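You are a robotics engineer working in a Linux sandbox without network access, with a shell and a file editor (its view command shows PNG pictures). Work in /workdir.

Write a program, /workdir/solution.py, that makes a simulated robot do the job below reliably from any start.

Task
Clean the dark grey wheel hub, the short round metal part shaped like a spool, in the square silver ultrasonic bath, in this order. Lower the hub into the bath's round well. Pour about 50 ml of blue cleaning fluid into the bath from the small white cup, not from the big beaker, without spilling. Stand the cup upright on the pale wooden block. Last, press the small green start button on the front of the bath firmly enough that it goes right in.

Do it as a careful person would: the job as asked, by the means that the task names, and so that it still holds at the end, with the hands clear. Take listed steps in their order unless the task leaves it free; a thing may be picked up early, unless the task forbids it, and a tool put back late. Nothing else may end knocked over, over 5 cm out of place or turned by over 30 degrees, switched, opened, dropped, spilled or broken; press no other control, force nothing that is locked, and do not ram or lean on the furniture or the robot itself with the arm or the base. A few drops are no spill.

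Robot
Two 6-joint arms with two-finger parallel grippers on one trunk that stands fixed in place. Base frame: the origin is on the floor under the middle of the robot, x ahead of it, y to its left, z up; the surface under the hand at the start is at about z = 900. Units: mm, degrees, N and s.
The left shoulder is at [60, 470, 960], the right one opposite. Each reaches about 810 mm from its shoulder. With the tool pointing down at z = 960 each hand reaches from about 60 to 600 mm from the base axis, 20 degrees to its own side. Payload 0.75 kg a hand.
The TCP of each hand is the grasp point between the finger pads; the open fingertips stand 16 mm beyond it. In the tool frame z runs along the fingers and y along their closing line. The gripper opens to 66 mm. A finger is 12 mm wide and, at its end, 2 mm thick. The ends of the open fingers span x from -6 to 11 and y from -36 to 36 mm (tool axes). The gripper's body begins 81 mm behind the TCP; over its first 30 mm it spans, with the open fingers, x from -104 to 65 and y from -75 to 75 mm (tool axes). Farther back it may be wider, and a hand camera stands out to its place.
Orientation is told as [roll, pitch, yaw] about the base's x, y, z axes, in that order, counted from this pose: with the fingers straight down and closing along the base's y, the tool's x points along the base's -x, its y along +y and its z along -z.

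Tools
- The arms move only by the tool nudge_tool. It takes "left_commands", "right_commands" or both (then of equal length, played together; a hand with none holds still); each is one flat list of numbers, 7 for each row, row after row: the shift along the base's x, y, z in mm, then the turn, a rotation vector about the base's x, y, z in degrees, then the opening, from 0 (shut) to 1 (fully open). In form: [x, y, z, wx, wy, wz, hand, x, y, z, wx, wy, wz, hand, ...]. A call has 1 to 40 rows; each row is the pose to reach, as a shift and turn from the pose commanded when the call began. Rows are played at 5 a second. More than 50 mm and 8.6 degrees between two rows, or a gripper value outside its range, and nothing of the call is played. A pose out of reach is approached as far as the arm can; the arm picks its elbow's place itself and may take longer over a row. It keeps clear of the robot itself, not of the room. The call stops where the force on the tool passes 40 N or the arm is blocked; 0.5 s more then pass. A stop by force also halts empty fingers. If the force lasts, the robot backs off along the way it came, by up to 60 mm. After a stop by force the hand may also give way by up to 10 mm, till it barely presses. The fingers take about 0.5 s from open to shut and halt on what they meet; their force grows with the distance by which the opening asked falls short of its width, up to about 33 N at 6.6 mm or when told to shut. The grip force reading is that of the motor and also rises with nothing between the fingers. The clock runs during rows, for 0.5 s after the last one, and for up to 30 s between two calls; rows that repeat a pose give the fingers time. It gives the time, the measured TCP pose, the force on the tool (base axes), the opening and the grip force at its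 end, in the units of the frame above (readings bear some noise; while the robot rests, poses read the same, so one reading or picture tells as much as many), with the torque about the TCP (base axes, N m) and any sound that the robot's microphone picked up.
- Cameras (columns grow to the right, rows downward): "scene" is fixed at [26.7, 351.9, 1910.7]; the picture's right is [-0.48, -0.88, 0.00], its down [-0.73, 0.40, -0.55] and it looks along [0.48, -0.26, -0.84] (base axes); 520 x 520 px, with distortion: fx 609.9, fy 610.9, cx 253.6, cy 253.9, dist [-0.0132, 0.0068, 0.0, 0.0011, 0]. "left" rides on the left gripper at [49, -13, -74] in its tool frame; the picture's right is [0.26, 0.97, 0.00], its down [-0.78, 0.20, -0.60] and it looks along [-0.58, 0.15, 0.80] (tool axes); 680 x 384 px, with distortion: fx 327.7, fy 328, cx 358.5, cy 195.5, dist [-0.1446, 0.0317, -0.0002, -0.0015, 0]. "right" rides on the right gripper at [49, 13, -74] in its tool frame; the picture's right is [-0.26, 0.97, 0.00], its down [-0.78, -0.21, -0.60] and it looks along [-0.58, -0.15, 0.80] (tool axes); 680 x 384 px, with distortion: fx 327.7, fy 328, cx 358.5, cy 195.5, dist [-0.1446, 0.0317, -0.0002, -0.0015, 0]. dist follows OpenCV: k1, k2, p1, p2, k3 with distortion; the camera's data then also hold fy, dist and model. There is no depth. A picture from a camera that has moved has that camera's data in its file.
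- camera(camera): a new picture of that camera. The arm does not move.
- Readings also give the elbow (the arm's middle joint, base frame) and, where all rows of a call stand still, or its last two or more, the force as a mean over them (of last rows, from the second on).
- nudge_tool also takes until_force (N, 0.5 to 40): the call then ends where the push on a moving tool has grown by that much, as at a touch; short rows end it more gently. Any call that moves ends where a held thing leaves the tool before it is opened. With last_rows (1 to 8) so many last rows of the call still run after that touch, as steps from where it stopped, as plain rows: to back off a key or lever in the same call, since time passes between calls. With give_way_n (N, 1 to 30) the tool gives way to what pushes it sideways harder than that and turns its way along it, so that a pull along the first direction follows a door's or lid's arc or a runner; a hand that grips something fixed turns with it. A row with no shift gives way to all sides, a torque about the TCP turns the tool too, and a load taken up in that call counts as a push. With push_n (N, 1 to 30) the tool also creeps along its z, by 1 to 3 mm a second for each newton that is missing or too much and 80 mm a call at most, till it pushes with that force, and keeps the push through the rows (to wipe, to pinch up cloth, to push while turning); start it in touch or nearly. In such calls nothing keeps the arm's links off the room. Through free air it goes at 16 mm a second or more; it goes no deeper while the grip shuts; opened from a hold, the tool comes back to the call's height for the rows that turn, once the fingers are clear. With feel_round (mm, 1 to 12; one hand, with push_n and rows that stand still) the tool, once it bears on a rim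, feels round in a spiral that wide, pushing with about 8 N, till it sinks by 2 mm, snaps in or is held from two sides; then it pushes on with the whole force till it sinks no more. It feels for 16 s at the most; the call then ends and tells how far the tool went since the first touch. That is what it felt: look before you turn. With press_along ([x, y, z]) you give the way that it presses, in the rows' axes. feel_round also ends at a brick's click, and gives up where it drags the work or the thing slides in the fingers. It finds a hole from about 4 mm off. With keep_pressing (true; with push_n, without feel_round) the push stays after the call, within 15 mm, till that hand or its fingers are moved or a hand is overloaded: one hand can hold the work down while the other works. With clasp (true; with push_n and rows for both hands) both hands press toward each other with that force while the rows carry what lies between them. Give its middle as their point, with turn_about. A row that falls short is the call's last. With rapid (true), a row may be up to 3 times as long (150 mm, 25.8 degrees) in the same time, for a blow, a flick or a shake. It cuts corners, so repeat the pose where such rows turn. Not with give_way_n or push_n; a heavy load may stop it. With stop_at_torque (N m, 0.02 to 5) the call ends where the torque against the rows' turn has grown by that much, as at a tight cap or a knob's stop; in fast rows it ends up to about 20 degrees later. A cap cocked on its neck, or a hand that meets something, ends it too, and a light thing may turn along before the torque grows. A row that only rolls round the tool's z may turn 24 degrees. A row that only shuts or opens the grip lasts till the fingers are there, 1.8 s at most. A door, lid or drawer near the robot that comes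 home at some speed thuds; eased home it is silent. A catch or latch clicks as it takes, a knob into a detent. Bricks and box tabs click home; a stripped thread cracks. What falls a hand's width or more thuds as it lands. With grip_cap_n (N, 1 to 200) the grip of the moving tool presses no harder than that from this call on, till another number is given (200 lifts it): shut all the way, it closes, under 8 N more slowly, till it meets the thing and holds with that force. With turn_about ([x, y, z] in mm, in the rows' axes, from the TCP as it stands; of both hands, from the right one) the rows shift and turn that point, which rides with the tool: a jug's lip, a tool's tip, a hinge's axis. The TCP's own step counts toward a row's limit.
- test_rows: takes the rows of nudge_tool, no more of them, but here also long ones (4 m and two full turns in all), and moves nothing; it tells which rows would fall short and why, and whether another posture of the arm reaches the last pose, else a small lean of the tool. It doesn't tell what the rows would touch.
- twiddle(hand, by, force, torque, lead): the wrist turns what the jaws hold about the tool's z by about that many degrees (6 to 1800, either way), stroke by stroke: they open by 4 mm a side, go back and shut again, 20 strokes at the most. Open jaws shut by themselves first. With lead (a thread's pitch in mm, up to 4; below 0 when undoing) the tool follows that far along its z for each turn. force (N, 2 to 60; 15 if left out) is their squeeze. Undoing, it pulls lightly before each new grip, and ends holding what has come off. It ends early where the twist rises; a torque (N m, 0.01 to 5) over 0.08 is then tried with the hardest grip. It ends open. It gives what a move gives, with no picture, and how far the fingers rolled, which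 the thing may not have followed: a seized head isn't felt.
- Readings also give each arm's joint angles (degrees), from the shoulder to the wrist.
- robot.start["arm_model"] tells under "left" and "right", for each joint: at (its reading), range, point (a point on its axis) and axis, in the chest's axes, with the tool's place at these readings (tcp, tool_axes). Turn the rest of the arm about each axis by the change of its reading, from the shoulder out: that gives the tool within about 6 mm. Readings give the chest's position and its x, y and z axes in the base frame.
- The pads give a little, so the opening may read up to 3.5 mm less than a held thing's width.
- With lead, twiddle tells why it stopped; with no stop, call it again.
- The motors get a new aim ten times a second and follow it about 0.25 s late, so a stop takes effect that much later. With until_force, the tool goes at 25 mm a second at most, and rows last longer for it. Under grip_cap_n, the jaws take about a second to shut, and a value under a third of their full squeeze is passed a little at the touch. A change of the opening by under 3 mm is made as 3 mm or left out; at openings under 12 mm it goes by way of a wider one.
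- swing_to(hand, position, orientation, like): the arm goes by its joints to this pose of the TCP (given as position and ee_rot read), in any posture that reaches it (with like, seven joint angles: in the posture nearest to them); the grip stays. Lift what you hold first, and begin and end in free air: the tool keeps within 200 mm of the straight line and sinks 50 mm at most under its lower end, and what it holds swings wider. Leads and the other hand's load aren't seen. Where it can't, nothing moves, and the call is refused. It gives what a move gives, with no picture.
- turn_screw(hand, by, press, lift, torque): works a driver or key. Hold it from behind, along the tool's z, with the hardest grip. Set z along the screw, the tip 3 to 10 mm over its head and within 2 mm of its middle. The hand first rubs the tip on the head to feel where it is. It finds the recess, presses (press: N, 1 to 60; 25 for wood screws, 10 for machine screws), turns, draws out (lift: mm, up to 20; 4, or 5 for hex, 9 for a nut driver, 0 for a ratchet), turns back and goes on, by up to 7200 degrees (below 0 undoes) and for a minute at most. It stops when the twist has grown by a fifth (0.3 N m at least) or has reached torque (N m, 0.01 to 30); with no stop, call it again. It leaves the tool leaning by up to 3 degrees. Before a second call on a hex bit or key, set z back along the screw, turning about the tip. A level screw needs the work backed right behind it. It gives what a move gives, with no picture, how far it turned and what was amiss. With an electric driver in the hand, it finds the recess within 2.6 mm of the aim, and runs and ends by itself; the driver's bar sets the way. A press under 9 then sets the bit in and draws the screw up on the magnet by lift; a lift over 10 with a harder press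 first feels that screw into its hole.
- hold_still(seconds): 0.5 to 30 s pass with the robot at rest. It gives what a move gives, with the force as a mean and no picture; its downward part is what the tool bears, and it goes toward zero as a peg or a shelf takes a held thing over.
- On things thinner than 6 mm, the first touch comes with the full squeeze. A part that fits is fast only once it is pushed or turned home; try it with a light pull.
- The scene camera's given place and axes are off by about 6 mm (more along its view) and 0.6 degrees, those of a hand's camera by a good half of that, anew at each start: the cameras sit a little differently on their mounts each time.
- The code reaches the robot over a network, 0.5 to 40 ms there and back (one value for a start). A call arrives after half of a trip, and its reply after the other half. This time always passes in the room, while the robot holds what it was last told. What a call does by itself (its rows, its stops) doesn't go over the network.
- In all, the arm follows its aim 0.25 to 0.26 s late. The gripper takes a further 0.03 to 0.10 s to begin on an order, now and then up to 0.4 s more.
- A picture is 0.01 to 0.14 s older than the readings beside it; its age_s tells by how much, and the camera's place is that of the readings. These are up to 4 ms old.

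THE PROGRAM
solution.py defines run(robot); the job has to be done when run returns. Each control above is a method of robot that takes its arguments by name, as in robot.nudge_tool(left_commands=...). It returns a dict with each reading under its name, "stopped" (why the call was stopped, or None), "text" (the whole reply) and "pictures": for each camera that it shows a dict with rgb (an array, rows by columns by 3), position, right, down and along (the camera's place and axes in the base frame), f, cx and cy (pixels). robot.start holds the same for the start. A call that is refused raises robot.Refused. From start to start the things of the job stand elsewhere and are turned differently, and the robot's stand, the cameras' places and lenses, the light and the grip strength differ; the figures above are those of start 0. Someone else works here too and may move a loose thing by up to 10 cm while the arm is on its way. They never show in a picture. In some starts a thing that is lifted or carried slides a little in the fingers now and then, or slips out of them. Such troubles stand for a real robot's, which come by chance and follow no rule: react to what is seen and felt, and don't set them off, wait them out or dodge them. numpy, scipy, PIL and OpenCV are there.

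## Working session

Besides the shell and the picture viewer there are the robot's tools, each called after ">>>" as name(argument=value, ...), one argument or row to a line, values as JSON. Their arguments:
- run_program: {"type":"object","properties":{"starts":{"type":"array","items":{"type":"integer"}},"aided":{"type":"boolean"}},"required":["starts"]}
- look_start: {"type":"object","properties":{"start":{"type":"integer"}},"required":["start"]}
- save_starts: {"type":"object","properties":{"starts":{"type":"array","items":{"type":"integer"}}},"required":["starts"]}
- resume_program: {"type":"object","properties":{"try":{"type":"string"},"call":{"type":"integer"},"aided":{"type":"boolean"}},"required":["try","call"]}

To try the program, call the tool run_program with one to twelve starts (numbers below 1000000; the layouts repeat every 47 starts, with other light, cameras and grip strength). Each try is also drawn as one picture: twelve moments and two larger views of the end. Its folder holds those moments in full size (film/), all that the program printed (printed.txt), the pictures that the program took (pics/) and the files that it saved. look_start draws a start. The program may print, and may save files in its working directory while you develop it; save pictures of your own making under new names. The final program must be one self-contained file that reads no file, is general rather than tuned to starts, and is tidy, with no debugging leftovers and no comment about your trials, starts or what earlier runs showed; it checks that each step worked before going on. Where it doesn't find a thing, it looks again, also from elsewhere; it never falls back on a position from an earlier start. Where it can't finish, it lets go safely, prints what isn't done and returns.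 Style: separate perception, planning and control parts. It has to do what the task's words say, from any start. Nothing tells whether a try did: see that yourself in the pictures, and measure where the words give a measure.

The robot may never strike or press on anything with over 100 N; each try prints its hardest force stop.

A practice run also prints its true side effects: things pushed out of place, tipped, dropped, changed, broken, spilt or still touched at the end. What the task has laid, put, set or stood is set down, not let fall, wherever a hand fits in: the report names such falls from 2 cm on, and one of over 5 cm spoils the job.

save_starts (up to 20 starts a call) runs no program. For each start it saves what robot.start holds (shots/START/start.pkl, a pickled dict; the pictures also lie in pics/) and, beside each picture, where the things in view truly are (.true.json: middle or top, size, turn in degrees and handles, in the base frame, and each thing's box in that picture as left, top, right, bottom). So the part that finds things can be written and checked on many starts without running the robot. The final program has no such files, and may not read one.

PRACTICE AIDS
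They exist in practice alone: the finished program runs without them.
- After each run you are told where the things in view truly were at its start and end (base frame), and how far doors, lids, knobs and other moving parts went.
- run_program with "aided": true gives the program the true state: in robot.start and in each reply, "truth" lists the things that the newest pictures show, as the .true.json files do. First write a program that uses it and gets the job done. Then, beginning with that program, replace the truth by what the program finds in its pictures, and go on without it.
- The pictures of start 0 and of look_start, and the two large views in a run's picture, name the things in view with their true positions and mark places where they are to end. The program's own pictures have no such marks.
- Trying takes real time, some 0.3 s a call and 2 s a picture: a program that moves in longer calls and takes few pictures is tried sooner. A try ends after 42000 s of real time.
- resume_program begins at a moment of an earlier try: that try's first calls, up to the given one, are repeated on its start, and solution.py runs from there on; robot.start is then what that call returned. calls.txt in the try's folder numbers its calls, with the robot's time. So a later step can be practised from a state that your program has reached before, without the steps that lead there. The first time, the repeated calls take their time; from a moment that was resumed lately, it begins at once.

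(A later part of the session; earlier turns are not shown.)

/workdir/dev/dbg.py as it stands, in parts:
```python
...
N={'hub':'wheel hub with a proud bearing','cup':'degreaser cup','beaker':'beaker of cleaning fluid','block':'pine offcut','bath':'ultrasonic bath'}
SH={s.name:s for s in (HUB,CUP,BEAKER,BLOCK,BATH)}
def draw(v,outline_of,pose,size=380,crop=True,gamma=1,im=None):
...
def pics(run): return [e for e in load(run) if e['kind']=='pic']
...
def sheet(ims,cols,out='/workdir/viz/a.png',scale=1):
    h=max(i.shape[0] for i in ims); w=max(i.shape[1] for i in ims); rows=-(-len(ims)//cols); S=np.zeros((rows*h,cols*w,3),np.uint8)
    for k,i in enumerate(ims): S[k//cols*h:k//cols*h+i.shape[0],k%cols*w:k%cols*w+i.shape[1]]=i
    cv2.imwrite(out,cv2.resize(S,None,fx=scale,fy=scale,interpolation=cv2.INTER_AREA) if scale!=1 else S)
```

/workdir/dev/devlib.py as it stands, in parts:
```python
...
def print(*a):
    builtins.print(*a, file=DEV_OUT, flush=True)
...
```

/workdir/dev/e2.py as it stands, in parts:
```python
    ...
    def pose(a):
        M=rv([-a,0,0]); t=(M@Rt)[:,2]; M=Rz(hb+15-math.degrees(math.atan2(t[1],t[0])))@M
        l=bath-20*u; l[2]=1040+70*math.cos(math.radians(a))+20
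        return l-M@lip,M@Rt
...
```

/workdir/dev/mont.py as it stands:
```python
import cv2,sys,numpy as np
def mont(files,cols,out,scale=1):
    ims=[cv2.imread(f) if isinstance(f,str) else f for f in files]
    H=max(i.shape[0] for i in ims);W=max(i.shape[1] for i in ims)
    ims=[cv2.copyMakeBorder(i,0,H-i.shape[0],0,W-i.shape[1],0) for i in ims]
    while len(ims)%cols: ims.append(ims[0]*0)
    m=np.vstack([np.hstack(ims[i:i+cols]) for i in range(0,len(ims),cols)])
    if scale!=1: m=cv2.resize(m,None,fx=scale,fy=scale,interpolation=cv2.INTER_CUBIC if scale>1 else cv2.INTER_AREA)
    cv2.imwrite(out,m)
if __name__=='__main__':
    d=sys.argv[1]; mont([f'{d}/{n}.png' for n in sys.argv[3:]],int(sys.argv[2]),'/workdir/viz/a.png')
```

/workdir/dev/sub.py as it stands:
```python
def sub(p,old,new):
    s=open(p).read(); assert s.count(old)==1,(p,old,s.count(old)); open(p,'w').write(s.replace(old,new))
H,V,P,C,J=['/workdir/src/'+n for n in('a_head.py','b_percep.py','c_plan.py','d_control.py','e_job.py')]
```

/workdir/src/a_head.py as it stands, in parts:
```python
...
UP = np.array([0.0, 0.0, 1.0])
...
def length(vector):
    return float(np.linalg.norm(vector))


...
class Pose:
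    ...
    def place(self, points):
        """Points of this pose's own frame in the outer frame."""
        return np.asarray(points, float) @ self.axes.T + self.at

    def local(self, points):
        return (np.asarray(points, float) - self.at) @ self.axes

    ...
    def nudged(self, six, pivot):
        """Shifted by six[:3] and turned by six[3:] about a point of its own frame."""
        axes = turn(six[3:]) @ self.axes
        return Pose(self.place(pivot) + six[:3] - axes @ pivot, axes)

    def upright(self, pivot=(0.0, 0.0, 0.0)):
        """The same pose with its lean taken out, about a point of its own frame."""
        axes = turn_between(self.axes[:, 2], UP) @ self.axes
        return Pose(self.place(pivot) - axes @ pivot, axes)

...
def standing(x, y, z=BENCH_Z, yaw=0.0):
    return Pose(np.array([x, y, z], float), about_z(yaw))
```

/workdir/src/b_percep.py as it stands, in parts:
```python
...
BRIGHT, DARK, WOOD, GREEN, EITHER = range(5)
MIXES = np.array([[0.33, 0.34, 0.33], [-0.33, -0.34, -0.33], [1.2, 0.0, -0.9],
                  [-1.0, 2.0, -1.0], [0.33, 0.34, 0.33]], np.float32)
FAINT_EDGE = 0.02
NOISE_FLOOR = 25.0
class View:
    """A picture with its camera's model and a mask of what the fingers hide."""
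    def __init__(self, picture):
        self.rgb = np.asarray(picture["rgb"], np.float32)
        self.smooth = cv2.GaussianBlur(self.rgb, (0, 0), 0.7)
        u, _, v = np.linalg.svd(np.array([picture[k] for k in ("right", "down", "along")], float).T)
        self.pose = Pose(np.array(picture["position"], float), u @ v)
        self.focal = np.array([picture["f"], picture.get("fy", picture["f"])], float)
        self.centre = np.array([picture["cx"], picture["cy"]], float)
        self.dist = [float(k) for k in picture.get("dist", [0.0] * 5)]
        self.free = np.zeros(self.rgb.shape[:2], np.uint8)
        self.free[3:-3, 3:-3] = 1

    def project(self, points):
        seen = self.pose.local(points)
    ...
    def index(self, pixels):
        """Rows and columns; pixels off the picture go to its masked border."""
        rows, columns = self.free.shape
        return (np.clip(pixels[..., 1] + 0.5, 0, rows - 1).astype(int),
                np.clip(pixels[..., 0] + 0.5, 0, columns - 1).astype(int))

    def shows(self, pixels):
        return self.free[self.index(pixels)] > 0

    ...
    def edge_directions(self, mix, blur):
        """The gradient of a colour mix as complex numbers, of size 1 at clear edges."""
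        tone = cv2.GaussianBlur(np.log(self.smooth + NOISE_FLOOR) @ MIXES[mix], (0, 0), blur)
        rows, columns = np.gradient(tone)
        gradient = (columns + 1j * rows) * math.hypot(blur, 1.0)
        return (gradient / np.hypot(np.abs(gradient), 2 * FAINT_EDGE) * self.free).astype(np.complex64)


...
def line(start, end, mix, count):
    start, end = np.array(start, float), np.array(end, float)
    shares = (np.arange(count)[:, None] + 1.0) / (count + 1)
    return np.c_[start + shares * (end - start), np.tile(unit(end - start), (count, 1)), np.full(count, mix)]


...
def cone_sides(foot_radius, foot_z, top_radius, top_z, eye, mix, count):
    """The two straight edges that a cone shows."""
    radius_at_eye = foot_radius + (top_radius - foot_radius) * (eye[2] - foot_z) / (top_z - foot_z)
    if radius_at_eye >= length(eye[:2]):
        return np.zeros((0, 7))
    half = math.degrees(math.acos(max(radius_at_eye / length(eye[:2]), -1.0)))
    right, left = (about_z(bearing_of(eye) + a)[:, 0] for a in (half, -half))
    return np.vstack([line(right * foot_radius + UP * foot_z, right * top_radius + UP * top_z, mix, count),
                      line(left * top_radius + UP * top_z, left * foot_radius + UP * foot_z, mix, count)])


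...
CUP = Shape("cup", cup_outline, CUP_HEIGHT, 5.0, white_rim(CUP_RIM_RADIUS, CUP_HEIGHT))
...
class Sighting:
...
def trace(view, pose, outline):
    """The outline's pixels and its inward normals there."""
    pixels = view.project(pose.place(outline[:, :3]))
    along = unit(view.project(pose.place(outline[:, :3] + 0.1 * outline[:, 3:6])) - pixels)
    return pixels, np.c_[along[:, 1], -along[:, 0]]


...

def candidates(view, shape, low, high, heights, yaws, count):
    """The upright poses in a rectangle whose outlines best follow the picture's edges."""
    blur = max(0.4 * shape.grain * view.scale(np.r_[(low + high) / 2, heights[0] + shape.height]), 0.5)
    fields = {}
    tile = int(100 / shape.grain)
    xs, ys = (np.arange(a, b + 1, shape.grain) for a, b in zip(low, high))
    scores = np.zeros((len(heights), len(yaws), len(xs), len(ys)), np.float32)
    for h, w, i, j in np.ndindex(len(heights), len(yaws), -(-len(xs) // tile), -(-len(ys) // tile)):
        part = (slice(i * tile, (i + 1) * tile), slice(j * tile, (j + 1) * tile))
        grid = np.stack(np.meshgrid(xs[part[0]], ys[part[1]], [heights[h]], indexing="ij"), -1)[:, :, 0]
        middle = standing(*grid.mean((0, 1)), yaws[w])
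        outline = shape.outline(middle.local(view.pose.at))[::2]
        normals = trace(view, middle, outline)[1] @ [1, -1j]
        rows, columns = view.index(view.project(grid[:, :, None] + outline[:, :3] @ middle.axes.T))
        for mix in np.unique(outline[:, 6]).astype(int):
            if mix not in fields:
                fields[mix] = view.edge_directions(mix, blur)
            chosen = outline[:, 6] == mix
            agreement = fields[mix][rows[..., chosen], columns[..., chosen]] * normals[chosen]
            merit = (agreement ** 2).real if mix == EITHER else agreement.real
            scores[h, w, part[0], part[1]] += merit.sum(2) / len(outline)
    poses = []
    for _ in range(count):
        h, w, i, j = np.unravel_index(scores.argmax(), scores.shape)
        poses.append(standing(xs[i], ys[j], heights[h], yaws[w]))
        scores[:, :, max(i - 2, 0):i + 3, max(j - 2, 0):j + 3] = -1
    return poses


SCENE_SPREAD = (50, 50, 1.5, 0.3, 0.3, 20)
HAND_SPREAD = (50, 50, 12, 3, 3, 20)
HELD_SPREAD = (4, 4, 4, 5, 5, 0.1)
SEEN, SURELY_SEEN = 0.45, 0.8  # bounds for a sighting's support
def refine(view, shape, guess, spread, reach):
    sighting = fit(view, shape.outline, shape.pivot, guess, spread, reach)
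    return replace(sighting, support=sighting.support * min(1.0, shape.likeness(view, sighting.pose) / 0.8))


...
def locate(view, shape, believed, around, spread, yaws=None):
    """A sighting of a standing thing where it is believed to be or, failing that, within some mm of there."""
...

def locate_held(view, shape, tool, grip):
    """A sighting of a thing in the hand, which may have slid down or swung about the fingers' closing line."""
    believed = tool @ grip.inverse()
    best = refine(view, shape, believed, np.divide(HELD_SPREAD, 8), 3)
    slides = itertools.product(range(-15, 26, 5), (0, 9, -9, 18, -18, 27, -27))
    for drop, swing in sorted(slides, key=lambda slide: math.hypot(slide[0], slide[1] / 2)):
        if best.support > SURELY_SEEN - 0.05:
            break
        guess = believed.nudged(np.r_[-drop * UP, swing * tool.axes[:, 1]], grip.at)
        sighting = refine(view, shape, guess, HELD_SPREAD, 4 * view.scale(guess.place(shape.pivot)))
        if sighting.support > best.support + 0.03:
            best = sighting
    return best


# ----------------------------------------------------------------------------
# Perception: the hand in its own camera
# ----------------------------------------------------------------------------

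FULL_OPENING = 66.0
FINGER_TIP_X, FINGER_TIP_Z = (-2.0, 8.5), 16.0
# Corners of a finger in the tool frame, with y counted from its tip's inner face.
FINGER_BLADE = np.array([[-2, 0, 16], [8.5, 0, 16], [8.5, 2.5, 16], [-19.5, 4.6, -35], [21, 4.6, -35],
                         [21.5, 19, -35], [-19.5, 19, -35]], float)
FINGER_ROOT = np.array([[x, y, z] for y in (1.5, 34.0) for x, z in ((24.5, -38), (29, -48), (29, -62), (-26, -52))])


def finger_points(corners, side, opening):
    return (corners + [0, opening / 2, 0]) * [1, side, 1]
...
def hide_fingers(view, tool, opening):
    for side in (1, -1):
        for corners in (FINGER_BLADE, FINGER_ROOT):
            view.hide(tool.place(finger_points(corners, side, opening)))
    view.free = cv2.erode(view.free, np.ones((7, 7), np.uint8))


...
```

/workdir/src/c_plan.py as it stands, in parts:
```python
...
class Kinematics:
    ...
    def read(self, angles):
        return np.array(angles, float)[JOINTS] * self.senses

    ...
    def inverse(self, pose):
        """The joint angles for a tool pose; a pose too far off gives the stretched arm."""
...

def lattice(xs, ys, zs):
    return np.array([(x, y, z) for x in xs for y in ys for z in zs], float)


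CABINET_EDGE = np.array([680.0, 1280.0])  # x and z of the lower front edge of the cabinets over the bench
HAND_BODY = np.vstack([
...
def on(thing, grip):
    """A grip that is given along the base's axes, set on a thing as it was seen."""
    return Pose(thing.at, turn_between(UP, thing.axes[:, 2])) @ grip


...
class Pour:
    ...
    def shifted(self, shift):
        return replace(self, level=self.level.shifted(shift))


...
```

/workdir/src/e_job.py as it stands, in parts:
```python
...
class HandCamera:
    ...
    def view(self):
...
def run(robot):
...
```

```bash
cd /workdir && cp -r src old/src8 && cat dev/dbg.py dev/t_held2.py dev/devlib.py; sed -n 1,45p src/a_head.py
```

```text
import sys,json,pickle,time,glob
sys.path.insert(0,'/workdir/dev')
from mont import mont
exec(''.join(open(f).read() for f in sorted(glob.glob('/workdir/src/*.py'))))
np.set_printoptions(linewidth=200,suppress=True)
N={'hub':'wheel hub with a proud bearing','cup':'degreaser cup','beaker':'beaker of cleaning fluid','block':'pine offcut','bath':'ultrasonic bath'}
SH={s.name:s for s in (HUB,CUP,BEAKER,BLOCK,BATH)}
def draw(v,outline_of,pose,size=380,crop=True,gamma=1,im=None):
    o=outline_of(pose.local(v.pose.at)); px,n=trace(v,pose,o); off,st=nearest_edges(v,px,n,o[:,6].astype(int),2); ok=(abs(off)<1)&(st>FAINT_EDGE); sh=v.shows(px)
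    if im is None: im=(255*(v.rgb[...,::-1]/255)**gamma).astype('uint8')
    if crop and sh.any():
        c=(px[sh].max(0)+px[sh].min(0))/2; h=(px[sh].max(0)-px[sh].min(0)).max()*.65; s=size/2/h; M=np.array([[s,0,size/2-s*c[0]],[0,s,size/2-s*c[1]]])
        im=cv2.warpAffine(im,M,(size,size),flags=cv2.INTER_CUBIC); px=px@M[:,:2].T+M[:,2]
    im=im.copy()
    for p,k,s in zip(px,ok,sh): cv2.circle(im,(int(p[0]*16),int(p[1]*16)),20,(255,128,0) if not s else (0,255,0) if k else (0,0,255),-1,cv2.LINE_AA,4)
    return im
def layout(i):
    s0=pickle.load(open(f'/workdir/shots/{i}/start.pkl','rb'))
    T={t['name']:t for c in('scene','left') for t in json.load(open(f'/workdir/shots/{i}/pics/000_{c}.true.json'))['things']}
    return s0,{sh:standing(*T[N[sh.name]]['centre'][:2],900,T[N[sh.name]]['yaw']+(90 if sh is BATH else 0)) for sh in (HUB,CUP,BEAKER,BLOCK,BATH)}
def rundir(run): return run if '/' in str(run) else sorted(glob.glob('/workdir/runs/%03d_start%s'%(int(str(run).split('.')[0]),str(run).split('.')[1] if '.' in str(run) else '*')))[0]
def load(run): return pickle.load(open(rundir(run)+'/log.pkl','rb'))
def pics(run): return [e for e in load(run) if e['kind']=='pic']
def view_of(e):
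    p=dict(e['pic']); p['rgb']=cv2.imdecode(p['rgb'],1); v=View(p); v.pose=Pose(*e['pose'])
    if e['camera']!='scene': hide_fingers(v,Pose(*e['tool']),e['width'])
    return v
def sheet(ims,cols,out='/workdir/viz/a.png',scale=1):
    h=max(i.shape[0] for i in ims); w=max(i.shape[1] for i in ims); rows=-(-len(ims)//cols); S=np.zeros((rows*h,cols*w,3),np.uint8)
    for k,i in enumerate(ims): S[k//cols*h:k//cols*h+i.shape[0],k%cols*w:k%cols*w+i.shape[1]]=i
    cv2.imwrite(out,cv2.resize(S,None,fx=scale,fy=scale,interpolation=cv2.INTER_AREA) if scale!=1 else S)
exec(open('/workdir/dev/dbg.py').read())
E=[];Z=[];S=[]
for run in sys.argv[1:]:
  for d in sorted(glob.glob('/workdir/runs/%03d_start%s'%(int(run.split('.')[0]),run.split('.')[1] if '.' in run else '*'))):
    grip=None; o=[]
    for k,e in enumerate(pics(d)):
        for name,at,axes,sup,inv,note in e['fits']:
            if e['camera']!='left' or name!='cup': continue
            tool=Pose(*e['tool'])
            if note=='': grip=Pose(at,axes).inverse()@tool
            if note=='held':
                v=view_of(e); s=locate_held(v,SH[name],tool,grip); g=s.pose.inverse()@tool
                T={t['name']:t for t in e['truth'] or []}.get(N[name],{})
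                c=s.pose.place(UP*35); dz=c[2]-T['centre'][2]; Z.append(dz); S.append(s.support)
                if T.get('tilt',0)>20: E.append(s.pose.lean-T['tilt'])
                o.append('%d[%.2f z%.1f a%.0f dz%.0f l%.0f/%s]'%(k,s.support,g.at[2],180-g.lean,dz,s.pose.lean,T.get('tilt')))
                if s.support>SEEN: grip=g
    if len(sys.argv)==2: print(d.split('/')[-1],' '.join(o),flush=True)
print('lean err',np.round(E,1),'sd %.2f'%np.std(E),'dz sd %.2f'%np.std(Z),'min sup',np.sort(S)[:6].round(2))
import pickle
np.set_printoptions(linewidth=220, suppress=True)
DEVLOG = []
NAMES={'hub':'wheel hub with a proud bearing','cup':'degreaser cup','beaker':'beaker of cleaning fluid','block':'pine offcut','bath':'ultrasonic bath'}
def dev_move(arm, part):
    r = arm.reply
    DEVLOG.append(dict(kind='move', side=arm.side, cmd=np.array(part), q=arm.q, sag=arm.sag.copy(), friction=arm.friction.copy(), offsets=arm.calibration.offsets.copy(), opening=arm.opening,
                       reply={k: v for k, v in r.items() if k not in ('pictures', 'text', 'truth', 'arm_model')}))
    odd = {k: v for k, v in r.items() if 'reach' in k or 'sound' in k or (k == 'stopped' and v)}
    if odd: print('  !!', r['t'], odd)
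def dev_err(arm, goal, n):
    t = arm.tool
    DEVLOG.append(dict(kind='err', n=n, dp=t.at - goal.at, dr=turn_vector(t.axes @ goal.axes.T), at=goal.at))
    if DEV_VERBOSE: print('   mv%d' % n, goal.at.round(0), 'err', (t.at - goal.at).round(1), turn_vector(t.axes @ goal.axes.T).round(1), 'lead', (arm.command - arm.q).round(1), 'F', arm.reply.get(arm.side + '_mean force'), 'w', arm.width)
def dev_pic(arm, camera, reply, view, tag):
    pic = dict(reply['pictures'][camera]); pic['rgb'] = cv2.imencode('.png', np.asarray(pic['rgb'], np.uint8))[1]
    DEVLOG.append(dict(kind='pic', camera=camera, pic=pic, q=arm.q, offsets=arm.calibration.offsets.copy(), width=arm.width, t=arm.reply['t'], tag=tag,
                       pose=(view.pose.at, view.pose.axes), tool=(arm.tool.at, arm.tool.axes), truth=reply.get('truth'), fits=[]))
def dev_fit(shape, sighting, note=''):
    pics = [e for e in DEVLOG if e['kind'] == 'pic']; e = pics[-1]
    e['fits'].append((shape.name, sighting.pose.at, sighting.pose.axes, sighting.support, sighting.in_view, note))
    T = {t['name']: t for t in e['truth'] or []}; t = T.get(NAMES[shape.name]); err = ''
    if t: err = 'true %s err %s' % (t['centre'], (sighting.pose.at - [*t['centre'][:2], t['foot_top_z'][0]]).round(0))
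    print(' p%d %s %s %s at %s lean %.1f sup %.2f view %.2f %s' % (len(pics) - 1, e['camera'], shape.name, note, sighting.pose.at.round(1), sighting.pose.lean, sighting.support, sighting.in_view, err))
def dev_dump():
    pickle.dump(DEVLOG, open('log.pkl', 'wb'))
DEV_VERBOSE = False
class Counted:
    def __init__(s, robot): s._r = robot; s.calls = 0
    def __getattr__(s, name):
        a = getattr(s._r, name)
        if name in ('start', 'Refused'): return a
        def call(*x, **k):
            s.calls += 1
            return a(*x, **k)
        return call
def dev_plain(v):
    if isinstance(v, Pose): return ('__pose', v.at, v.axes)
    return v
def dev_checkpoint(job, name):
    def arm(a): return dict(vars={k: v for k, v in vars(a).items() if k not in ('robot', 'kinematics', 'calibration', 'reply')}, kin=vars(a.kinematics), cal={k: v for k, v in vars(a.calibration).items() if k != 'kinematics'}, reply={k: v for k, v in a.reply.items() if k not in ('pictures', 'truth')})
    def plain(d): return {k: dev_plain(v) for k, v in d.items() if isinstance(v, (Pose, int, float, bool, str, np.ndarray, np.generic, type(None)))}
    state = dict(arm=arm(job.arm), other=arm(job.other), eyes=plain(vars(job.eyes)), job=plain(vars(job)), things={s.name: dev_plain(p) for s, p in job.things.items()}, calls=job.arm.robot.calls)
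    pickle.dump(state, open('ckpt_%s.pkl' % name, 'wb')); print('CHECKPOINT', name, 'call', job.arm.robot.calls, 't', job.arm.reply['t'])
def dev_restore(robot, blob):
    import base64
    st = pickle.loads(base64.b64decode(blob))
    def un(v): return Pose(v[1], v[2]) if isinstance(v, tuple) and v and v[0] == '__pose' else v
    def make(cls, d):
        o = cls.__new__(cls); vars(o).update({k: un(v) for k, v in d.items()}); return o
    def arm(d):
        k = make(Kinematics, d['kin']); return make(Arm, dict(d['vars'], robot=robot, kinematics=k, calibration=make(Calibration, dict(d['cal'], kinematics=k)), reply=d['reply']))
    a = arm(st['arm']); shapes = {s.name: s for s in (HUB, CUP, BEAKER, BLOCK, BATH)}; things = {shapes[n]: un(p) for n, p in st['things'].items()}
    eyes = make(Eyes, dict(st['eyes'], robot=robot, arm=a, things=things)); robot.calls = st['calls']
    return make(Job, dict(st['job'], arm=a, other=arm(st['other']), kinematics=a.kinematics, eyes=eyes, things=things))
import builtins
DEV_OUT = open('out.txt', 'w')
def say(*a):
    builtins.print(*a); builtins.print(*a, file=DEV_OUT, flush=True)
def print(*a):
    builtins.print(*a, file=DEV_OUT, flush=True)
DEV_DRY = False
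def dev_last(start, last): return start + 3 if DEV_DRY else last
def dev_pose(view): [e for e in DEVLOG if e['kind'] == 'pic'][-1]['pose'] = (view.pose.at, view.pose.axes)
def dev_checkpoint(job, name): print('CHECKPOINT', name, 'call', job.robot.calls, 't', job.arm.reply['t'])
def dev_true(name, key):
    e = [e for e in DEVLOG if e['kind'] == 'pic'][-1]
    return 'true', {t['name']: t for t in e['truth'] or []}.get(NAMES[name], {}).get(key)
"""Cleans the wheel hub in the ultrasonic bath.

The hub is lowered into the well, 50 ml are poured in from the cup, the cup is
stood on the wooden block and the start button is pressed.

Parts: geometry, perception (outline models fitted to pictures), planning
(kinematics, clearance, choice of hand poses), control (arm motion, the steps).
Units are mm, degrees, N, s and ml; everything is in the robot's base frame.
"""
import itertools
import math
from dataclasses import dataclass, replace

import cv2
import numpy as np
from scipy.ndimage import map_coordinates
from scipy.spatial.transform import Rotation

# ----------------------------------------------------------------------------
# Geometry
# ----------------------------------------------------------------------------

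BENCH_Z = 900.0
UP = np.array([0.0, 0.0, 1.0])
TOOL_DOWN = np.diag([-1.0, 1.0, -1.0])

HUB_RADIUS, HUB_SHOULDER_Z, HUB_TOP_Z, BEARING_RADIUS = 34.0, 45.0, 55.0, 16.0
CUP_FOOT_RADIUS, CUP_RIM_RADIUS, CUP_HEIGHT = 28.2, 34.0, 70.0
CUP_WALL, CUP_FLOOR = 1.5, 2.0
BEAKER_FOOT_RADIUS, BEAKER_RIM_RADIUS, BEAKER_HEIGHT = 43.0, 48.0, 130.0
BLOCK_HALF, BLOCK_HEIGHT = np.array([70.0, 45.0]), 34.0
BATH_HALF, BATH_TOP_Z, BATH_HEIGHT, PANEL_X = 100.0, 138.3, 142.0, -105.0
WELL_RADIUS, WELL_FLOOR_RADIUS, WELL_FLOOR_Z = 87.7, 82.0, 74.3
BUTTON, BUTTON_RADIUS = np.array([-113.0, -65.0, 35.0]), 9.8
DISPLAY_Y, DISPLAY_Z = (-4.4, 65.8), (22.5, 50.7)


def turn(vector):
    """The rotation matrix of a rotation vector in degrees."""
    return Rotation.from_rotvec(np.asarray(vector, float), degrees=True).as_matrix()


def turn_vector(matrix):
    return Rotation.from_matrix(matrix).as_rotvec(degrees=True)
```

```bash
cd /workdir && cat > dev/t_near.py <<'EOF'
exec(open('/workdir/dev/dbg.py').read())
from multiprocessing import Pool
MODE=sys.argv[1]
def vw(e,mask):
    p=dict(e['pic']); p['rgb']=cv2.imdecode(p['rgb'],1); v=View(p); v.pose=Pose(*e['pose'])
    if mask: hide_fingers(v,Pose(*e['tool']),e['width'])
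    return v
def one(d):
    grip=None; o=[]; last=None
    for k,e in enumerate(pics(d)):
        for name,at,axes,sup,inv,note in e['fits']:
            if e['camera']!='left' or name!='cup' or not e['truth']: continue
            tool=Pose(*e['tool']); T={t['name']:t for t in e['truth'] or []}.get(N[name],{})
            if note=='':
                s=Sighting(Pose(at,axes),sup)
                if last is not None and length(last.at-tool.at)<70:
                    v=vw(e,MODE=='old'); b=last.upright(CUP.pivot); s=locate(v,CUP,b.shifted(UP*(900-b.at[2])),20,HAND_SPREAD)
                    o.append((d,k,'s',s.support,s.pose.lean-T.get('tilt',0),0,0))
                if s.support>SEEN: last=s.pose; grip=(last.upright(CUP.pivot) if last.lean>2 else last).inverse()@tool
            if note=='held':
                v=vw(e,MODE=='old'); t=time.time(); s=locate_held(v,SH[name],tool,grip); g=s.pose.inverse()@tool
                o.append((d,k,'h',s.support,s.pose.lean-T.get('tilt',0),T.get('tilt',0),time.time()-t))
                if s.support>SEEN: grip=g
    return o
ds=[d for run in sys.argv[2:] for d in sorted(glob.glob('/workdir/runs/%03d_start%s'%(int(run.split('.')[0]),run.split('.')[1] if '.' in run else '*')))]
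R=sum(Pool(8).map(one,ds),[])
for kind in 'sh':
    r=[x for x in R if x[2]==kind]; S=np.array([x[3] for x in r]); E=np.array([x[4] for x in r])
    print(kind,len(r),'sup pct',np.percentile(S,[0,2,10,50]).round(2),'lean err rms %.2f'%np.sqrt((E**2).mean()), 'tilted only', np.std([x[4] for x in r if x[5]>20] or [0]).round(2), np.mean([x[4] for x in r if x[5]>20] or [0]).round(2),'time',np.percentile([x[6] for x in r],[50,90,100]).round(2))
    for x in r:
        if x[3]<0.72 or abs(x[4])>3: print('   ',x[0].split('/')[-1],x[1],'sup %.2f err %.1f true %s'%x[3:6])
EOF
nproc; python3 dev/t_near.py old 21 22 23 24; python3 - <<'EOF'
exec(open('/workdir/dev/sub.py').read())
sub(V,'''    """The two straight edges that a cone shows."""''','''    """The two straight edges that a cone shows, unless they are seen nearly end on."""''')
sub(V,"if radius_at_eye >= length(eye[:2]):","if radius_at_eye >= 0.85 * length(eye[:2]):")
EOF
python3 dev/t_near.py new 21 22 23 24
```

```text
2
s 74 sup pct [0.49 0.55 0.6  0.92] lean err rms 3.65 tilted only 0.0 0.0 time [0. 0. 0.]
    021_start11 21 sup 0.65 err 1.4 true 0
    021_start13 30 sup 0.59 err 1.2 true 0
    021_start6 21 sup 0.56 err 0.7 true 0
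    021_start6 37 sup 0.59 err 7.6 true 0
    021_start6 58 sup 0.67 err 1.5 true 0
    021_start8 28 sup 0.66 err 9.2 true 0
    022_start14 29 sup 0.55 err 10.1 true 0
    022_start14 30 sup 0.55 err 9.6 true 0
    022_start16 23 sup 0.70 err 7.9 true 0
    022_start17 23 sup 0.70 err 1.4 true 0
    022_start6 23 sup 0.68 err 1.7 true 0
    023_start0 24 sup 0.58 err 6.5 true 0
    023_start15 24 sup 0.62 err 0.8 true 0
    023_start15 25 sup 0.87 err 3.8 true 0
    023_start2 30 sup 0.60 err 1.6 true 0
    023_start7 30 sup 0.58 err 7.0 true 0
    024_start13 30 sup 0.49 err 1.4 true 0
    024_start13 31 sup 0.63 err 13.5 true 0
    024_start19 24 sup 0.63 err 1.5 true 0
    024_start19 25 sup 0.65 err 9.3 true 0
    024_start20 29 sup 0.68 err 9.4 true 0
    024_start23 24 sup 0.66 err 3.0 true 0
    024_start30 24 sup 0.66 err 8.0 true 0
    024_start53 24 sup 0.66 err 1.5 true 0
h 196 sup pct [0.39 0.73 0.81 0.95] lean err rms 2.53 tilted only 1.32 -0.71 time [0.03 0.08 2.32]
    021_start12 28 sup 0.89 err -4.7 true 35
    021_start12 29 sup 0.97 err -3.5 true 6
    021_start6 25 sup 0.94 err 3.8 true 5
    021_start6 41 sup 0.90 err 4.5 true 1
    021_start9 30 sup 0.39 err 2.1 true 6
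    021_start9 31 sup 0.39 err 5.4 true 2
    022_start14 31 sup 0.86 err 3.6 true 0
    022_start14 32 sup 0.84 err 3.6 true 0
    022_start4 31 sup 0.77 err -3.4 true 12
    023_start15 26 sup 0.84 err 5.3 true 1
    023_start15 27 sup 0.88 err 5.4 true 1
    023_start15 32 sup 0.83 err 6.0 true 1
    024_start13 32 sup 0.68 err 17.7 true 1
    024_start13 33 sup 0.67 err 19.4 true 1
    024_start13 34 sup 0.86 err -3.3 true 9
    024_start23 28 sup 0.74 err 7.3 true 8
s 74 sup pct [0.63 0.64 0.72 0.96] lean err rms 1.61 tilted only 0.0 0.0 time [0. 0. 0.]
    021_start11 21 sup 0.65 err 1.4 true 0
    021_start6 21 sup 0.70 err 1.2 true 0
    021_start6 37 sup 0.63 err 2.4 true 0
    022_start14 29 sup 0.71 err 7.4 true 0
    022_start16 23 sup 0.65 err 2.1 true 0
    022_start6 23 sup 0.68 err 1.7 true 0
    023_start15 24 sup 0.63 err 5.4 true 0
    024_start19 24 sup 0.79 err 4.1 true 0
    024_start30 24 sup 0.65 err 7.1 true 0
h 196 sup pct [0.36 0.78 0.85 0.96] lean err rms 1.21 tilted only 1.16 -0.38 time [0.03 0.07 2.06]
    021_start12 28 sup 0.86 err -5.0 true 35
    021_start12 29 sup 0.96 err -3.2 true 6
    021_start9 30 sup 0.36 err 8.4 true 6
    021_start9 31 sup 0.38 err 5.6 true 2
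```

```bash
cd /workdir && cat > dev/t_near2.py <<'EOF'
exec(open('/workdir/dev/dbg.py').read())
def vw(e):
    p=dict(e['pic']); p['rgb']=cv2.imdecode(p['rgb'],1); v=View(p); v.pose=Pose(*e['pose']); return v
ims=[]
for a in sys.argv[1:]:
    d,want=a.split(':'); grip=last=None
    for k,e in enumerate(pics(d)):
        for name,at,axes,sup,inv,note in e['fits']:
            if e['camera']!='left' or name!='cup' or k>int(want): continue
            tool=Pose(*e['tool'])
            if note=='':
                s=Sighting(Pose(at,axes),sup)
                if last is not None and length(last.at-tool.at)<70:
                    v=vw(e); b=last.upright(CUP.pivot); s=locate(v,CUP,b.shifted(UP*(900-b.at[2])),20,HAND_SPREAD)
                if s.support>SEEN: last=s.pose; grip=(last.upright(CUP.pivot) if last.lean>2 else last).inverse()@tool
            if note=='held':
                v=vw(e); s=locate_held(v,SH[name],tool,grip)
                if s.support>SEEN: grip=s.pose.inverse()@tool
            if k==int(want):
                im=draw(v,CUP.outline,s.pose,crop=False,gamma=.8); cv2.putText(im,a+' %.2f %.1f'%(s.support,s.pose.lean),(5,20),0,.7,(0,255,255),2); ims.append(im); print(a,s.pose.local(v.pose.at).round(0),s.doubt.round(1))
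sheet(ims,3,scale=.8)
EOF
python3 dev/t_near2.py 22.14:29 23.15:24 24.19:24 24.30:24 21.12:28 21.9:30
```

```text
22.14:29 [-23.  34. 143.] [ 0.2  0.1  0.4  0.8  1.4 18.5]
23.15:24 [ -6.  40. 142.] [ 0.3  0.2  0.4  0.7  1.5 19.2]
24.19:24 [  3.  42. 141.] [ 0.2  0.2  0.3  0.7  0.9 19.4]
24.30:24 [-15.  39. 137.] [ 0.2  0.1  0.5  0.9  1.6 18.5]
21.12:28 [ -5.  25. 124.] [0.1 0.1 0.2 0.5 0.5 0. ]
21.9:30 [-10.  23. 136.] [0.4 0.2 0.3 1.1 1.3 0.1]
```

View /workdir/viz/a.png

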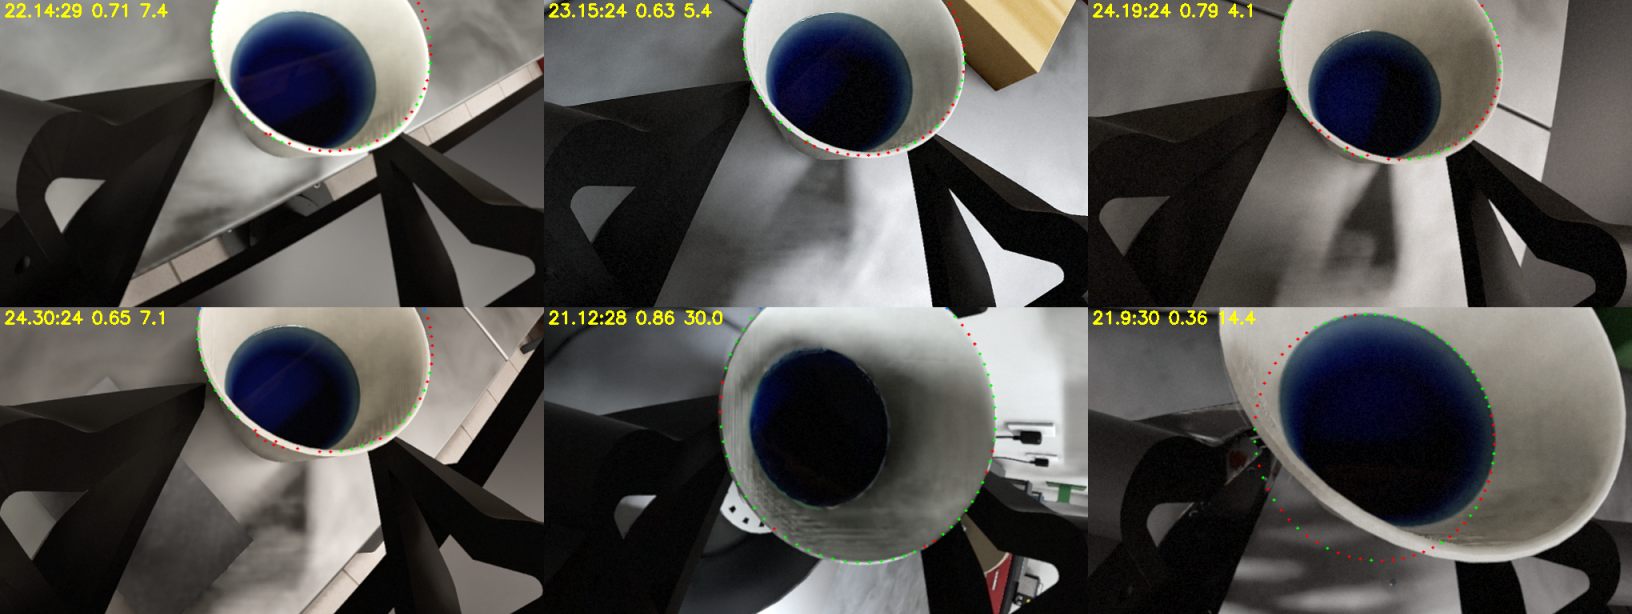

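```bash
cd /workdir && cat dev/t_held.py && python3 - <<'EOF'
exec(open('/workdir/dev/sub.py').read())
s=open(V).read()
a=s.index("def candidates("); b=s.index("SCENE_SPREAD =")
s=s[:a]+'''def edge_scores(view, shape, pose, places, blur):
    """How well a thing's outline, turned as in this pose, follows the picture's edges at each of these places."""
    outline, scores = shape.outline(pose.local(view.pose.at))[::2], 0.0
    normals = trace(view, pose, outline)[1] @ [1, -1j]
    rows, columns = view.index(view.project(places[..., None, :] + outline[:, :3] @ pose.axes.T))
    for mix in np.unique(outline[:, 6]).astype(int):
        chosen = outline[:, 6] == mix
        agreement = view.edge_directions(mix, blur)[rows[..., chosen], columns[..., chosen]] * normals[chosen]
        scores = scores + (agreement ** 2 if mix == EITHER else agreement).real.sum(-1) / len(outline)
    return scores


def candidates(view, shape, low, high, heights, yaws, count):
    """The upright poses in a rectangle whose outlines best follow the picture's edges."""
    blur = max(0.4 * shape.grain * view.scale(np.r_[(low + high) / 2, heights[0] + shape.height]), 0.5)
    tile = int(100 / shape.grain)
    xs, ys = (np.arange(a, b + 1, shape.grain) for a, b in zip(low, high))
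    scores = np.zeros((len(heights), len(yaws), len(xs), len(ys)), np.float32)
    for h, w, i, j in np.ndindex(len(heights), len(yaws), -(-len(xs) // tile), -(-len(ys) // tile)):
        part = (slice(i * tile, (i + 1) * tile), slice(j * tile, (j + 1) * tile))
        grid = np.stack(np.meshgrid(xs[part[0]], ys[part[1]], [heights[h]], indexing="ij"), -1)[:, :, 0]
        scores[h, w, part[0], part[1]] = edge_scores(view, shape, standing(*grid.mean((0, 1)), yaws[w]), grid, blur)
    poses = []
    for _ in range(count):
        h, w, i, j = np.unravel_index(scores.argmax(), scores.shape)
        poses.append(standing(xs[i], ys[j], heights[h], yaws[w]))
        scores[:, :, max(i - 2, 0):i + 3, max(j - 2, 0):j + 3] = -1
    return poses


'''+s[b:]
a=s.index("def locate_held("); b=s.index("# ---",a)
s=s[:a]+'''def locate_held(view, shape, tool, grip):
    """A sighting of a thing in the hand, which may have slid between the fingers or swung about their closing line."""
    believed = tool @ grip.inverse()
    scale = view.scale(believed.place(shape.pivot))

    def guesses():
        yield believed, np.divide(HELD_SPREAD, 8), 3
        yield believed, HELD_SPREAD, 4 * scale
        slides, ranked = lattice(range(-24, 25, 2), (0,), range(-24, 25, 2)) @ tool.axes.T, []
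        slides = slides[np.linalg.norm(slides, axis=1) < 25]
        for swing in range(-30, 31, 6):
            swung = believed.nudged(np.r_[0, 0, 0, swing * tool.axes[:, 1]], grip.at)
            scores = edge_scores(view, shape, swung, swung.at + slides, scale)
            ranked += [(scores[k], swung.shifted(slides[k])) for k in np.argsort(-scores)[:4:3]]
        for _, guess in sorted(ranked, key=lambda pair: -pair[0]):
            yield guess, HELD_SPREAD, 3 * scale

    best = Sighting(believed)
    for guess in guesses():
        sighting = refine(view, shape, *guess)
        if sighting.support > best.support + 0.03:
            best = sighting
        if best.support > SURELY_SEEN:
            break
    return best


'''+s[b:]
open(V,'w').write(s)
sub(V,'''        tone = cv2.GaussianBlur(np.log(self.smooth + NOISE_FLOOR) @ MIXES[mix], (0, 0), blur)
        rows, columns = np.gradient(tone)
        gradient = (columns + 1j * rows) * math.hypot(blur, 1.0)
        return (gradient / np.hypot(np.abs(gradient), 2 * FAINT_EDGE) * self.free).astype(np.complex64)
''','''        if (mix, blur) not in self.gradients:
            rows, columns = np.gradient(cv2.GaussianBlur(np.log(self.smooth + NOISE_FLOOR) @ MIXES[mix], (0, 0), blur))
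            gradient = (columns + 1j * rows) * math.hypot(blur, 1.0)
            self.gradients[mix, blur] = (gradient / np.hypot(np.abs(gradient), 2 * FAINT_EDGE) * self.free).astype(np.complex64)
        return self.gradients[mix, blur]
''')
sub(V,'''        self.free[3:-3, 3:-3] = 1
''','''        self.free[3:-3, 3:-3] = 1
        self.gradients = {}
''')
sub(P,'''def lattice(xs, ys, zs):
    return np.array([(x, y, z) for x in xs for y in ys for z in zs], float)


''','')
sub(H,'''def turn(vector):''','''def lattice(xs, ys, zs):
    return np.array([(x, y, z) for x in xs for y in ys for z in zs], float)


def turn(vector):''')
EOF
python3 dev/t_near.py new 21 22 23 24
```

```text
exec(open('/workdir/dev/dbg.py').read())
import re
for run in sys.argv[1:]:
  for d in sorted(glob.glob('/workdir/runs/%03d_start%s'%(int(run.split('.')[0]),run.split('.')[1] if '.' in run else '*'))):
    grip=None; last=None; o=[]
    for k,e in enumerate(pics(d)):
        for name,at,axes,sup,inv,note in e['fits']:
            if e['camera']!='left': continue
            tool=Pose(*e['tool'])
            if note=='' and name in('hub','cup'): grip=Pose(at,axes).inverse()@tool
            if note=='held':
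                v=view_of(e); t0=time.time(); s=locate_held(v,SH[name],tool,grip); dt=time.time()-t0
                g=s.pose.inverse()@tool
                T={t['name']:t for t in e['truth'] or []}.get(N[name],{})
                c=s.pose.place(UP*(35 if name=='cup' else 22.5))
                o.append('%s%d[s%.2f z%.1f a%.0f dz%.0f l%.0f/%s %.1fs]'%(name[0],k,s.support,g.at[2],180-g.lean,c[2]-T.get('centre',[0,0,0])[2],s.pose.lean,T.get('tilt'),dt))
                if s.support>SEEN: grip=g
    print(d.split('/')[-1],' '.join(o),flush=True)
s 74 sup pct [0.63 0.64 0.72 0.96] lean err rms 1.61 tilted only 0.0 0.0 time [0. 0. 0.]
    021_start11 21 sup 0.65 err 1.4 true 0
    021_start6 21 sup 0.70 err 1.2 true 0
    021_start6 37 sup 0.63 err 2.4 true 0
    022_start14 29 sup 0.71 err 7.4 true 0
    022_start16 23 sup 0.65 err 2.1 true 0
    022_start6 23 sup 0.68 err 1.7 true 0
    023_start15 24 sup 0.63 err 5.4 true 0
    024_start19 24 sup 0.79 err 4.1 true 0
    024_start30 24 sup 0.65 err 7.1 true 0
h 196 sup pct [0.29 0.83 0.87 0.97] lean err rms 5.80 tilted only 5.1 0.53 time [0.03 0.07 1.01]
    021_start12 28 sup 0.91 err -3.5 true 35
    021_start12 29 sup 0.97 err -3.1 true 6
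    021_start9 24 sup 0.90 err 27.8 true 5
    021_start9 27 sup 0.89 err 30.1 true 41
    021_start9 28 sup 0.92 err 31.0 true 19
    021_start9 30 sup 0.32 err 42.8 true 6
    021_start9 31 sup 0.29 err 44.1 true 2
```

```bash
cd /workdir && cat > /tmp/t.py <<'EOF'
exec(open('/workdir/dev/dbg.py').read())
def vw(e):
    p=dict(e['pic']); p['rgb']=cv2.imdecode(p['rgb'],1); v=View(p); v.pose=Pose(*e['pose']); return v
P_=pics('21.9')
for k,e in enumerate(P_):
    for f in e['fits']:
        if f[0]=='cup' and e['camera']=='left':
            g=Pose(f[1],f[2]).inverse()@Pose(*e['tool']); print(k,f[5],round(f[3],2),g.at.round(1),round(180-g.lean,1),e['width'], 'cup in tool',g.inverse().at.round(1),g.inverse().axes[:,2].round(2))
f=P_[23]['fits'][-1]; grip=Pose(f[1],f[2]).inverse()@Pose(*P_[23]['tool'])
e=P_[24]; v=vw(e); tool=Pose(*e['tool'])
r0=refine; ims=[]
def refine(*a):
    s=r0(*a); g=tool.inverse()@s.pose; g0=tool.inverse()@a[2]; print('  ',g0.at.round(1),g0.axes[:,2].round(2),'->',round(s.support,2),g.at.round(1),g.axes[:,2].round(2),round(s.pose.lean,1)); ims.append(draw(v,CUP.outline,s.pose,crop=False)); return replace(s,support=s.support*.5)
locate_held(v,CUP,tool,grip); sheet(ims[:6],3,scale=.7)
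EOF
python3 /tmp/t.py
```

```text
17  0.9 [-26.   50.2 151.4] 45.0 65.9 cup in tool [-67.1  -0.4 147. ] [ 0.71  0.01 -0.71]
18  0.97 [-20.8   9.3 109. ] 45.4 65.9 cup in tool [-61.6   1.3  92.7] [ 0.71  0.   -0.7 ]
19  0.94 [-39.8  15.1  82. ] 44.5 65.9 cup in tool [-27.1  -0.2  88.3] [ 0.7  -0.   -0.71]
20  0.93 [-27.2  10.6  46.9] 45.2 65.9 cup in tool [-12.7   0.4  53.8] [ 0.71 -0.01 -0.7 ]
21  0.85 [-5.3  3.6 26.7] 45.9 65.9 cup in tool [-14.8   2.2  23.1] [ 0.72 -0.03 -0.7 ]
22 held 0.94 [-6.5  2.7 26.6] 45.2 58.2 cup in tool [-13.9  -0.4  23.7] [ 0.71  0.02 -0.7 ]
23 held 0.95 [-6.6  2.6 26.5] 45.2 58.2 cup in tool [-13.8  -0.6  23.7] [ 0.71  0.03 -0.71]
24 held 0.19 [-4.8  5.4 31.8] 26.4 60.2 cup in tool [-8.4  2.7 31.4] [ 0.44  0.02 -0.9 ]
27 held 0.48 [-5.9 -2.4 20.5] 56.7 60.2 cup in tool [-14.2  -6.7  14.7] [ 0.83  0.1  -0.55]
28 held 0.3 [-3.7 -5.5 21.5] 67.3 60.2 cup in tool [-18.5  -8.9   9.2] [ 0.92  0.11 -0.39]
30 held 0.98 [-4.4  2.  10.8] 50.9 55.4 cup in tool [-5.3 -0.4 10.6] [ 0.78  0.04 -0.63]
31 held 1.0 [-4.5  2.2 10.9] 50.7 55.4 cup in tool [-5.2 -0.2 10.8] [ 0.77  0.03 -0.63]
34  0.78 [-52.9  59.2 175. ] 5.3 65.9 cup in tool [-60.3  22.3 181. ] [-0.09 -0.01 -1.  ]
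   [-13.8  -0.6  23.7] [ 0.71  0.03 -0.71] -> 0.38 [-13.9  -0.8  23.7] [ 0.71  0.03 -0.7 ] 0.5
   [-13.8  -0.6  23.7] [ 0.71  0.03 -0.71] -> 0.42 [-9.2  3.9 29.5] [ 0.59 -0.04 -0.8 ] 10.1
   [-9.  -0.6 45.3] [ 0.36  0.03 -0.93] -> 0.95 [-21.1  -1.2  36.7] [ 0.6   0.03 -0.8 ] 8.6
   [-23.3  -0.6  37. ] [ 0.63  0.03 -0.78] -> 0.94 [-21.6  -1.1  36.1] [ 0.61  0.03 -0.79] 7.8
   [-4.1 -0.6 45.4] [ 0.26  0.03 -0.96] -> 0.55 [-7.2 13.1 43.9] [ 0.33 -0.23 -0.92] 30.1
   [-18.6  -0.6  40.1] [ 0.55  0.03 -0.84] -> 0.95 [-21.5  -1.1  36.2] [ 0.61  0.03 -0.79] 8.0
   [-13.8  -0.6  42.8] [ 0.46  0.03 -0.89] -> 0.95 [-21.3  -1.2  36.5] [ 0.61  0.03 -0.79] 8.3
   [-4.1 -0.6 47.4] [ 0.26  0.03 -0.96] -> 0.52 [-6.7  0.8 46.1] [ 0.31 -0.   -0.95] 27.6
   [-11.   -0.6  43.3] [ 0.36  0.03 -0.93] -> 0.6 [-20.8  -0.7  39.4] [ 0.59  0.06 -0.81] 9.9
   [-18.6  -0.6  42.1] [ 0.55  0.03 -0.84] -> 0.95 [-21.5  -1.1  36.2] [ 0.61  0.03 -0.79] 8.0
   [-11.8  -0.6  42.8] [ 0.46  0.03 -0.89] -> 0.95 [-21.3  -1.2  36.4] [ 0.61  0.03 -0.79] 8.3
   [-21.3  -0.6  37. ] [ 0.63  0.03 -0.78] -> 0.94 [-21.6  -1.1  36.1] [ 0.61  0.03 -0.79] 7.8
   [-27.8  -0.6  31.7] [ 0.71  0.03 -0.71] -> 0.94 [-21.7  -1.1  36. ] [ 0.62  0.03 -0.79] 7.6
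   [-27.8  -0.6  33.7] [ 0.71  0.03 -0.71] -> 0.94 [-21.7  -1.1  36. ] [ 0.62  0.03 -0.79] 7.6
   [-30.2  -0.6  28.1] [ 0.78  0.03 -0.63] -> 0.93 [-21.8  -1.1  35.9] [ 0.62  0.03 -0.78] 7.4
   [-30.4  -0.6  26.3] [ 0.84  0.03 -0.54] -> 0.71 [-27.3  -2.   30.6] [ 0.78  0.06 -0.63] 5.7
   [-28.2  -0.6  30.1] [ 0.78  0.03 -0.63] -> 0.69 [-26.4  -3.2  31.3] [ 0.76  0.09 -0.65] 5.0
   [-28.4  -0.6  26.3] [ 0.84  0.03 -0.54] -> 0.7 [-27.2  -2.1  30.6] [ 0.78  0.06 -0.63] 5.7
   [-38.5  -0.6  16.3] [ 0.89  0.03 -0.45] -> 0.41 [-39.    0.5  17.8] [ 0.88 -0.   -0.47] 16.6
   [-38.5  -0.6  14.3] [ 0.89  0.03 -0.45] -> 0.42 [-37.9  -0.5  17.8] [ 0.87  0.02 -0.48] 15.3
   [-40.3  -0.6   8. ] [ 0.93  0.03 -0.36] -> 0.33 [-37.7   0.   15.4] [ 0.88  0.02 -0.47] 16.2
   [-29.8  -0.6  25.6] [ 0.97  0.03 -0.26] -> 0.37 [-29.8   0.3  26.5] [ 0.96  0.01 -0.26] 28.9
   [-27.8  -0.6  25.6] [ 0.97  0.03 -0.26] -> 0.39 [-30.2   1.7  26.5] [ 0.98 -0.05 -0.21] 32.4
   [-40.3  -0.6   6. ] [ 0.93  0.03 -0.36] -> 0.4 [-36.5   0.3  15.9] [ 0.87  0.02 -0.49] 14.9
```

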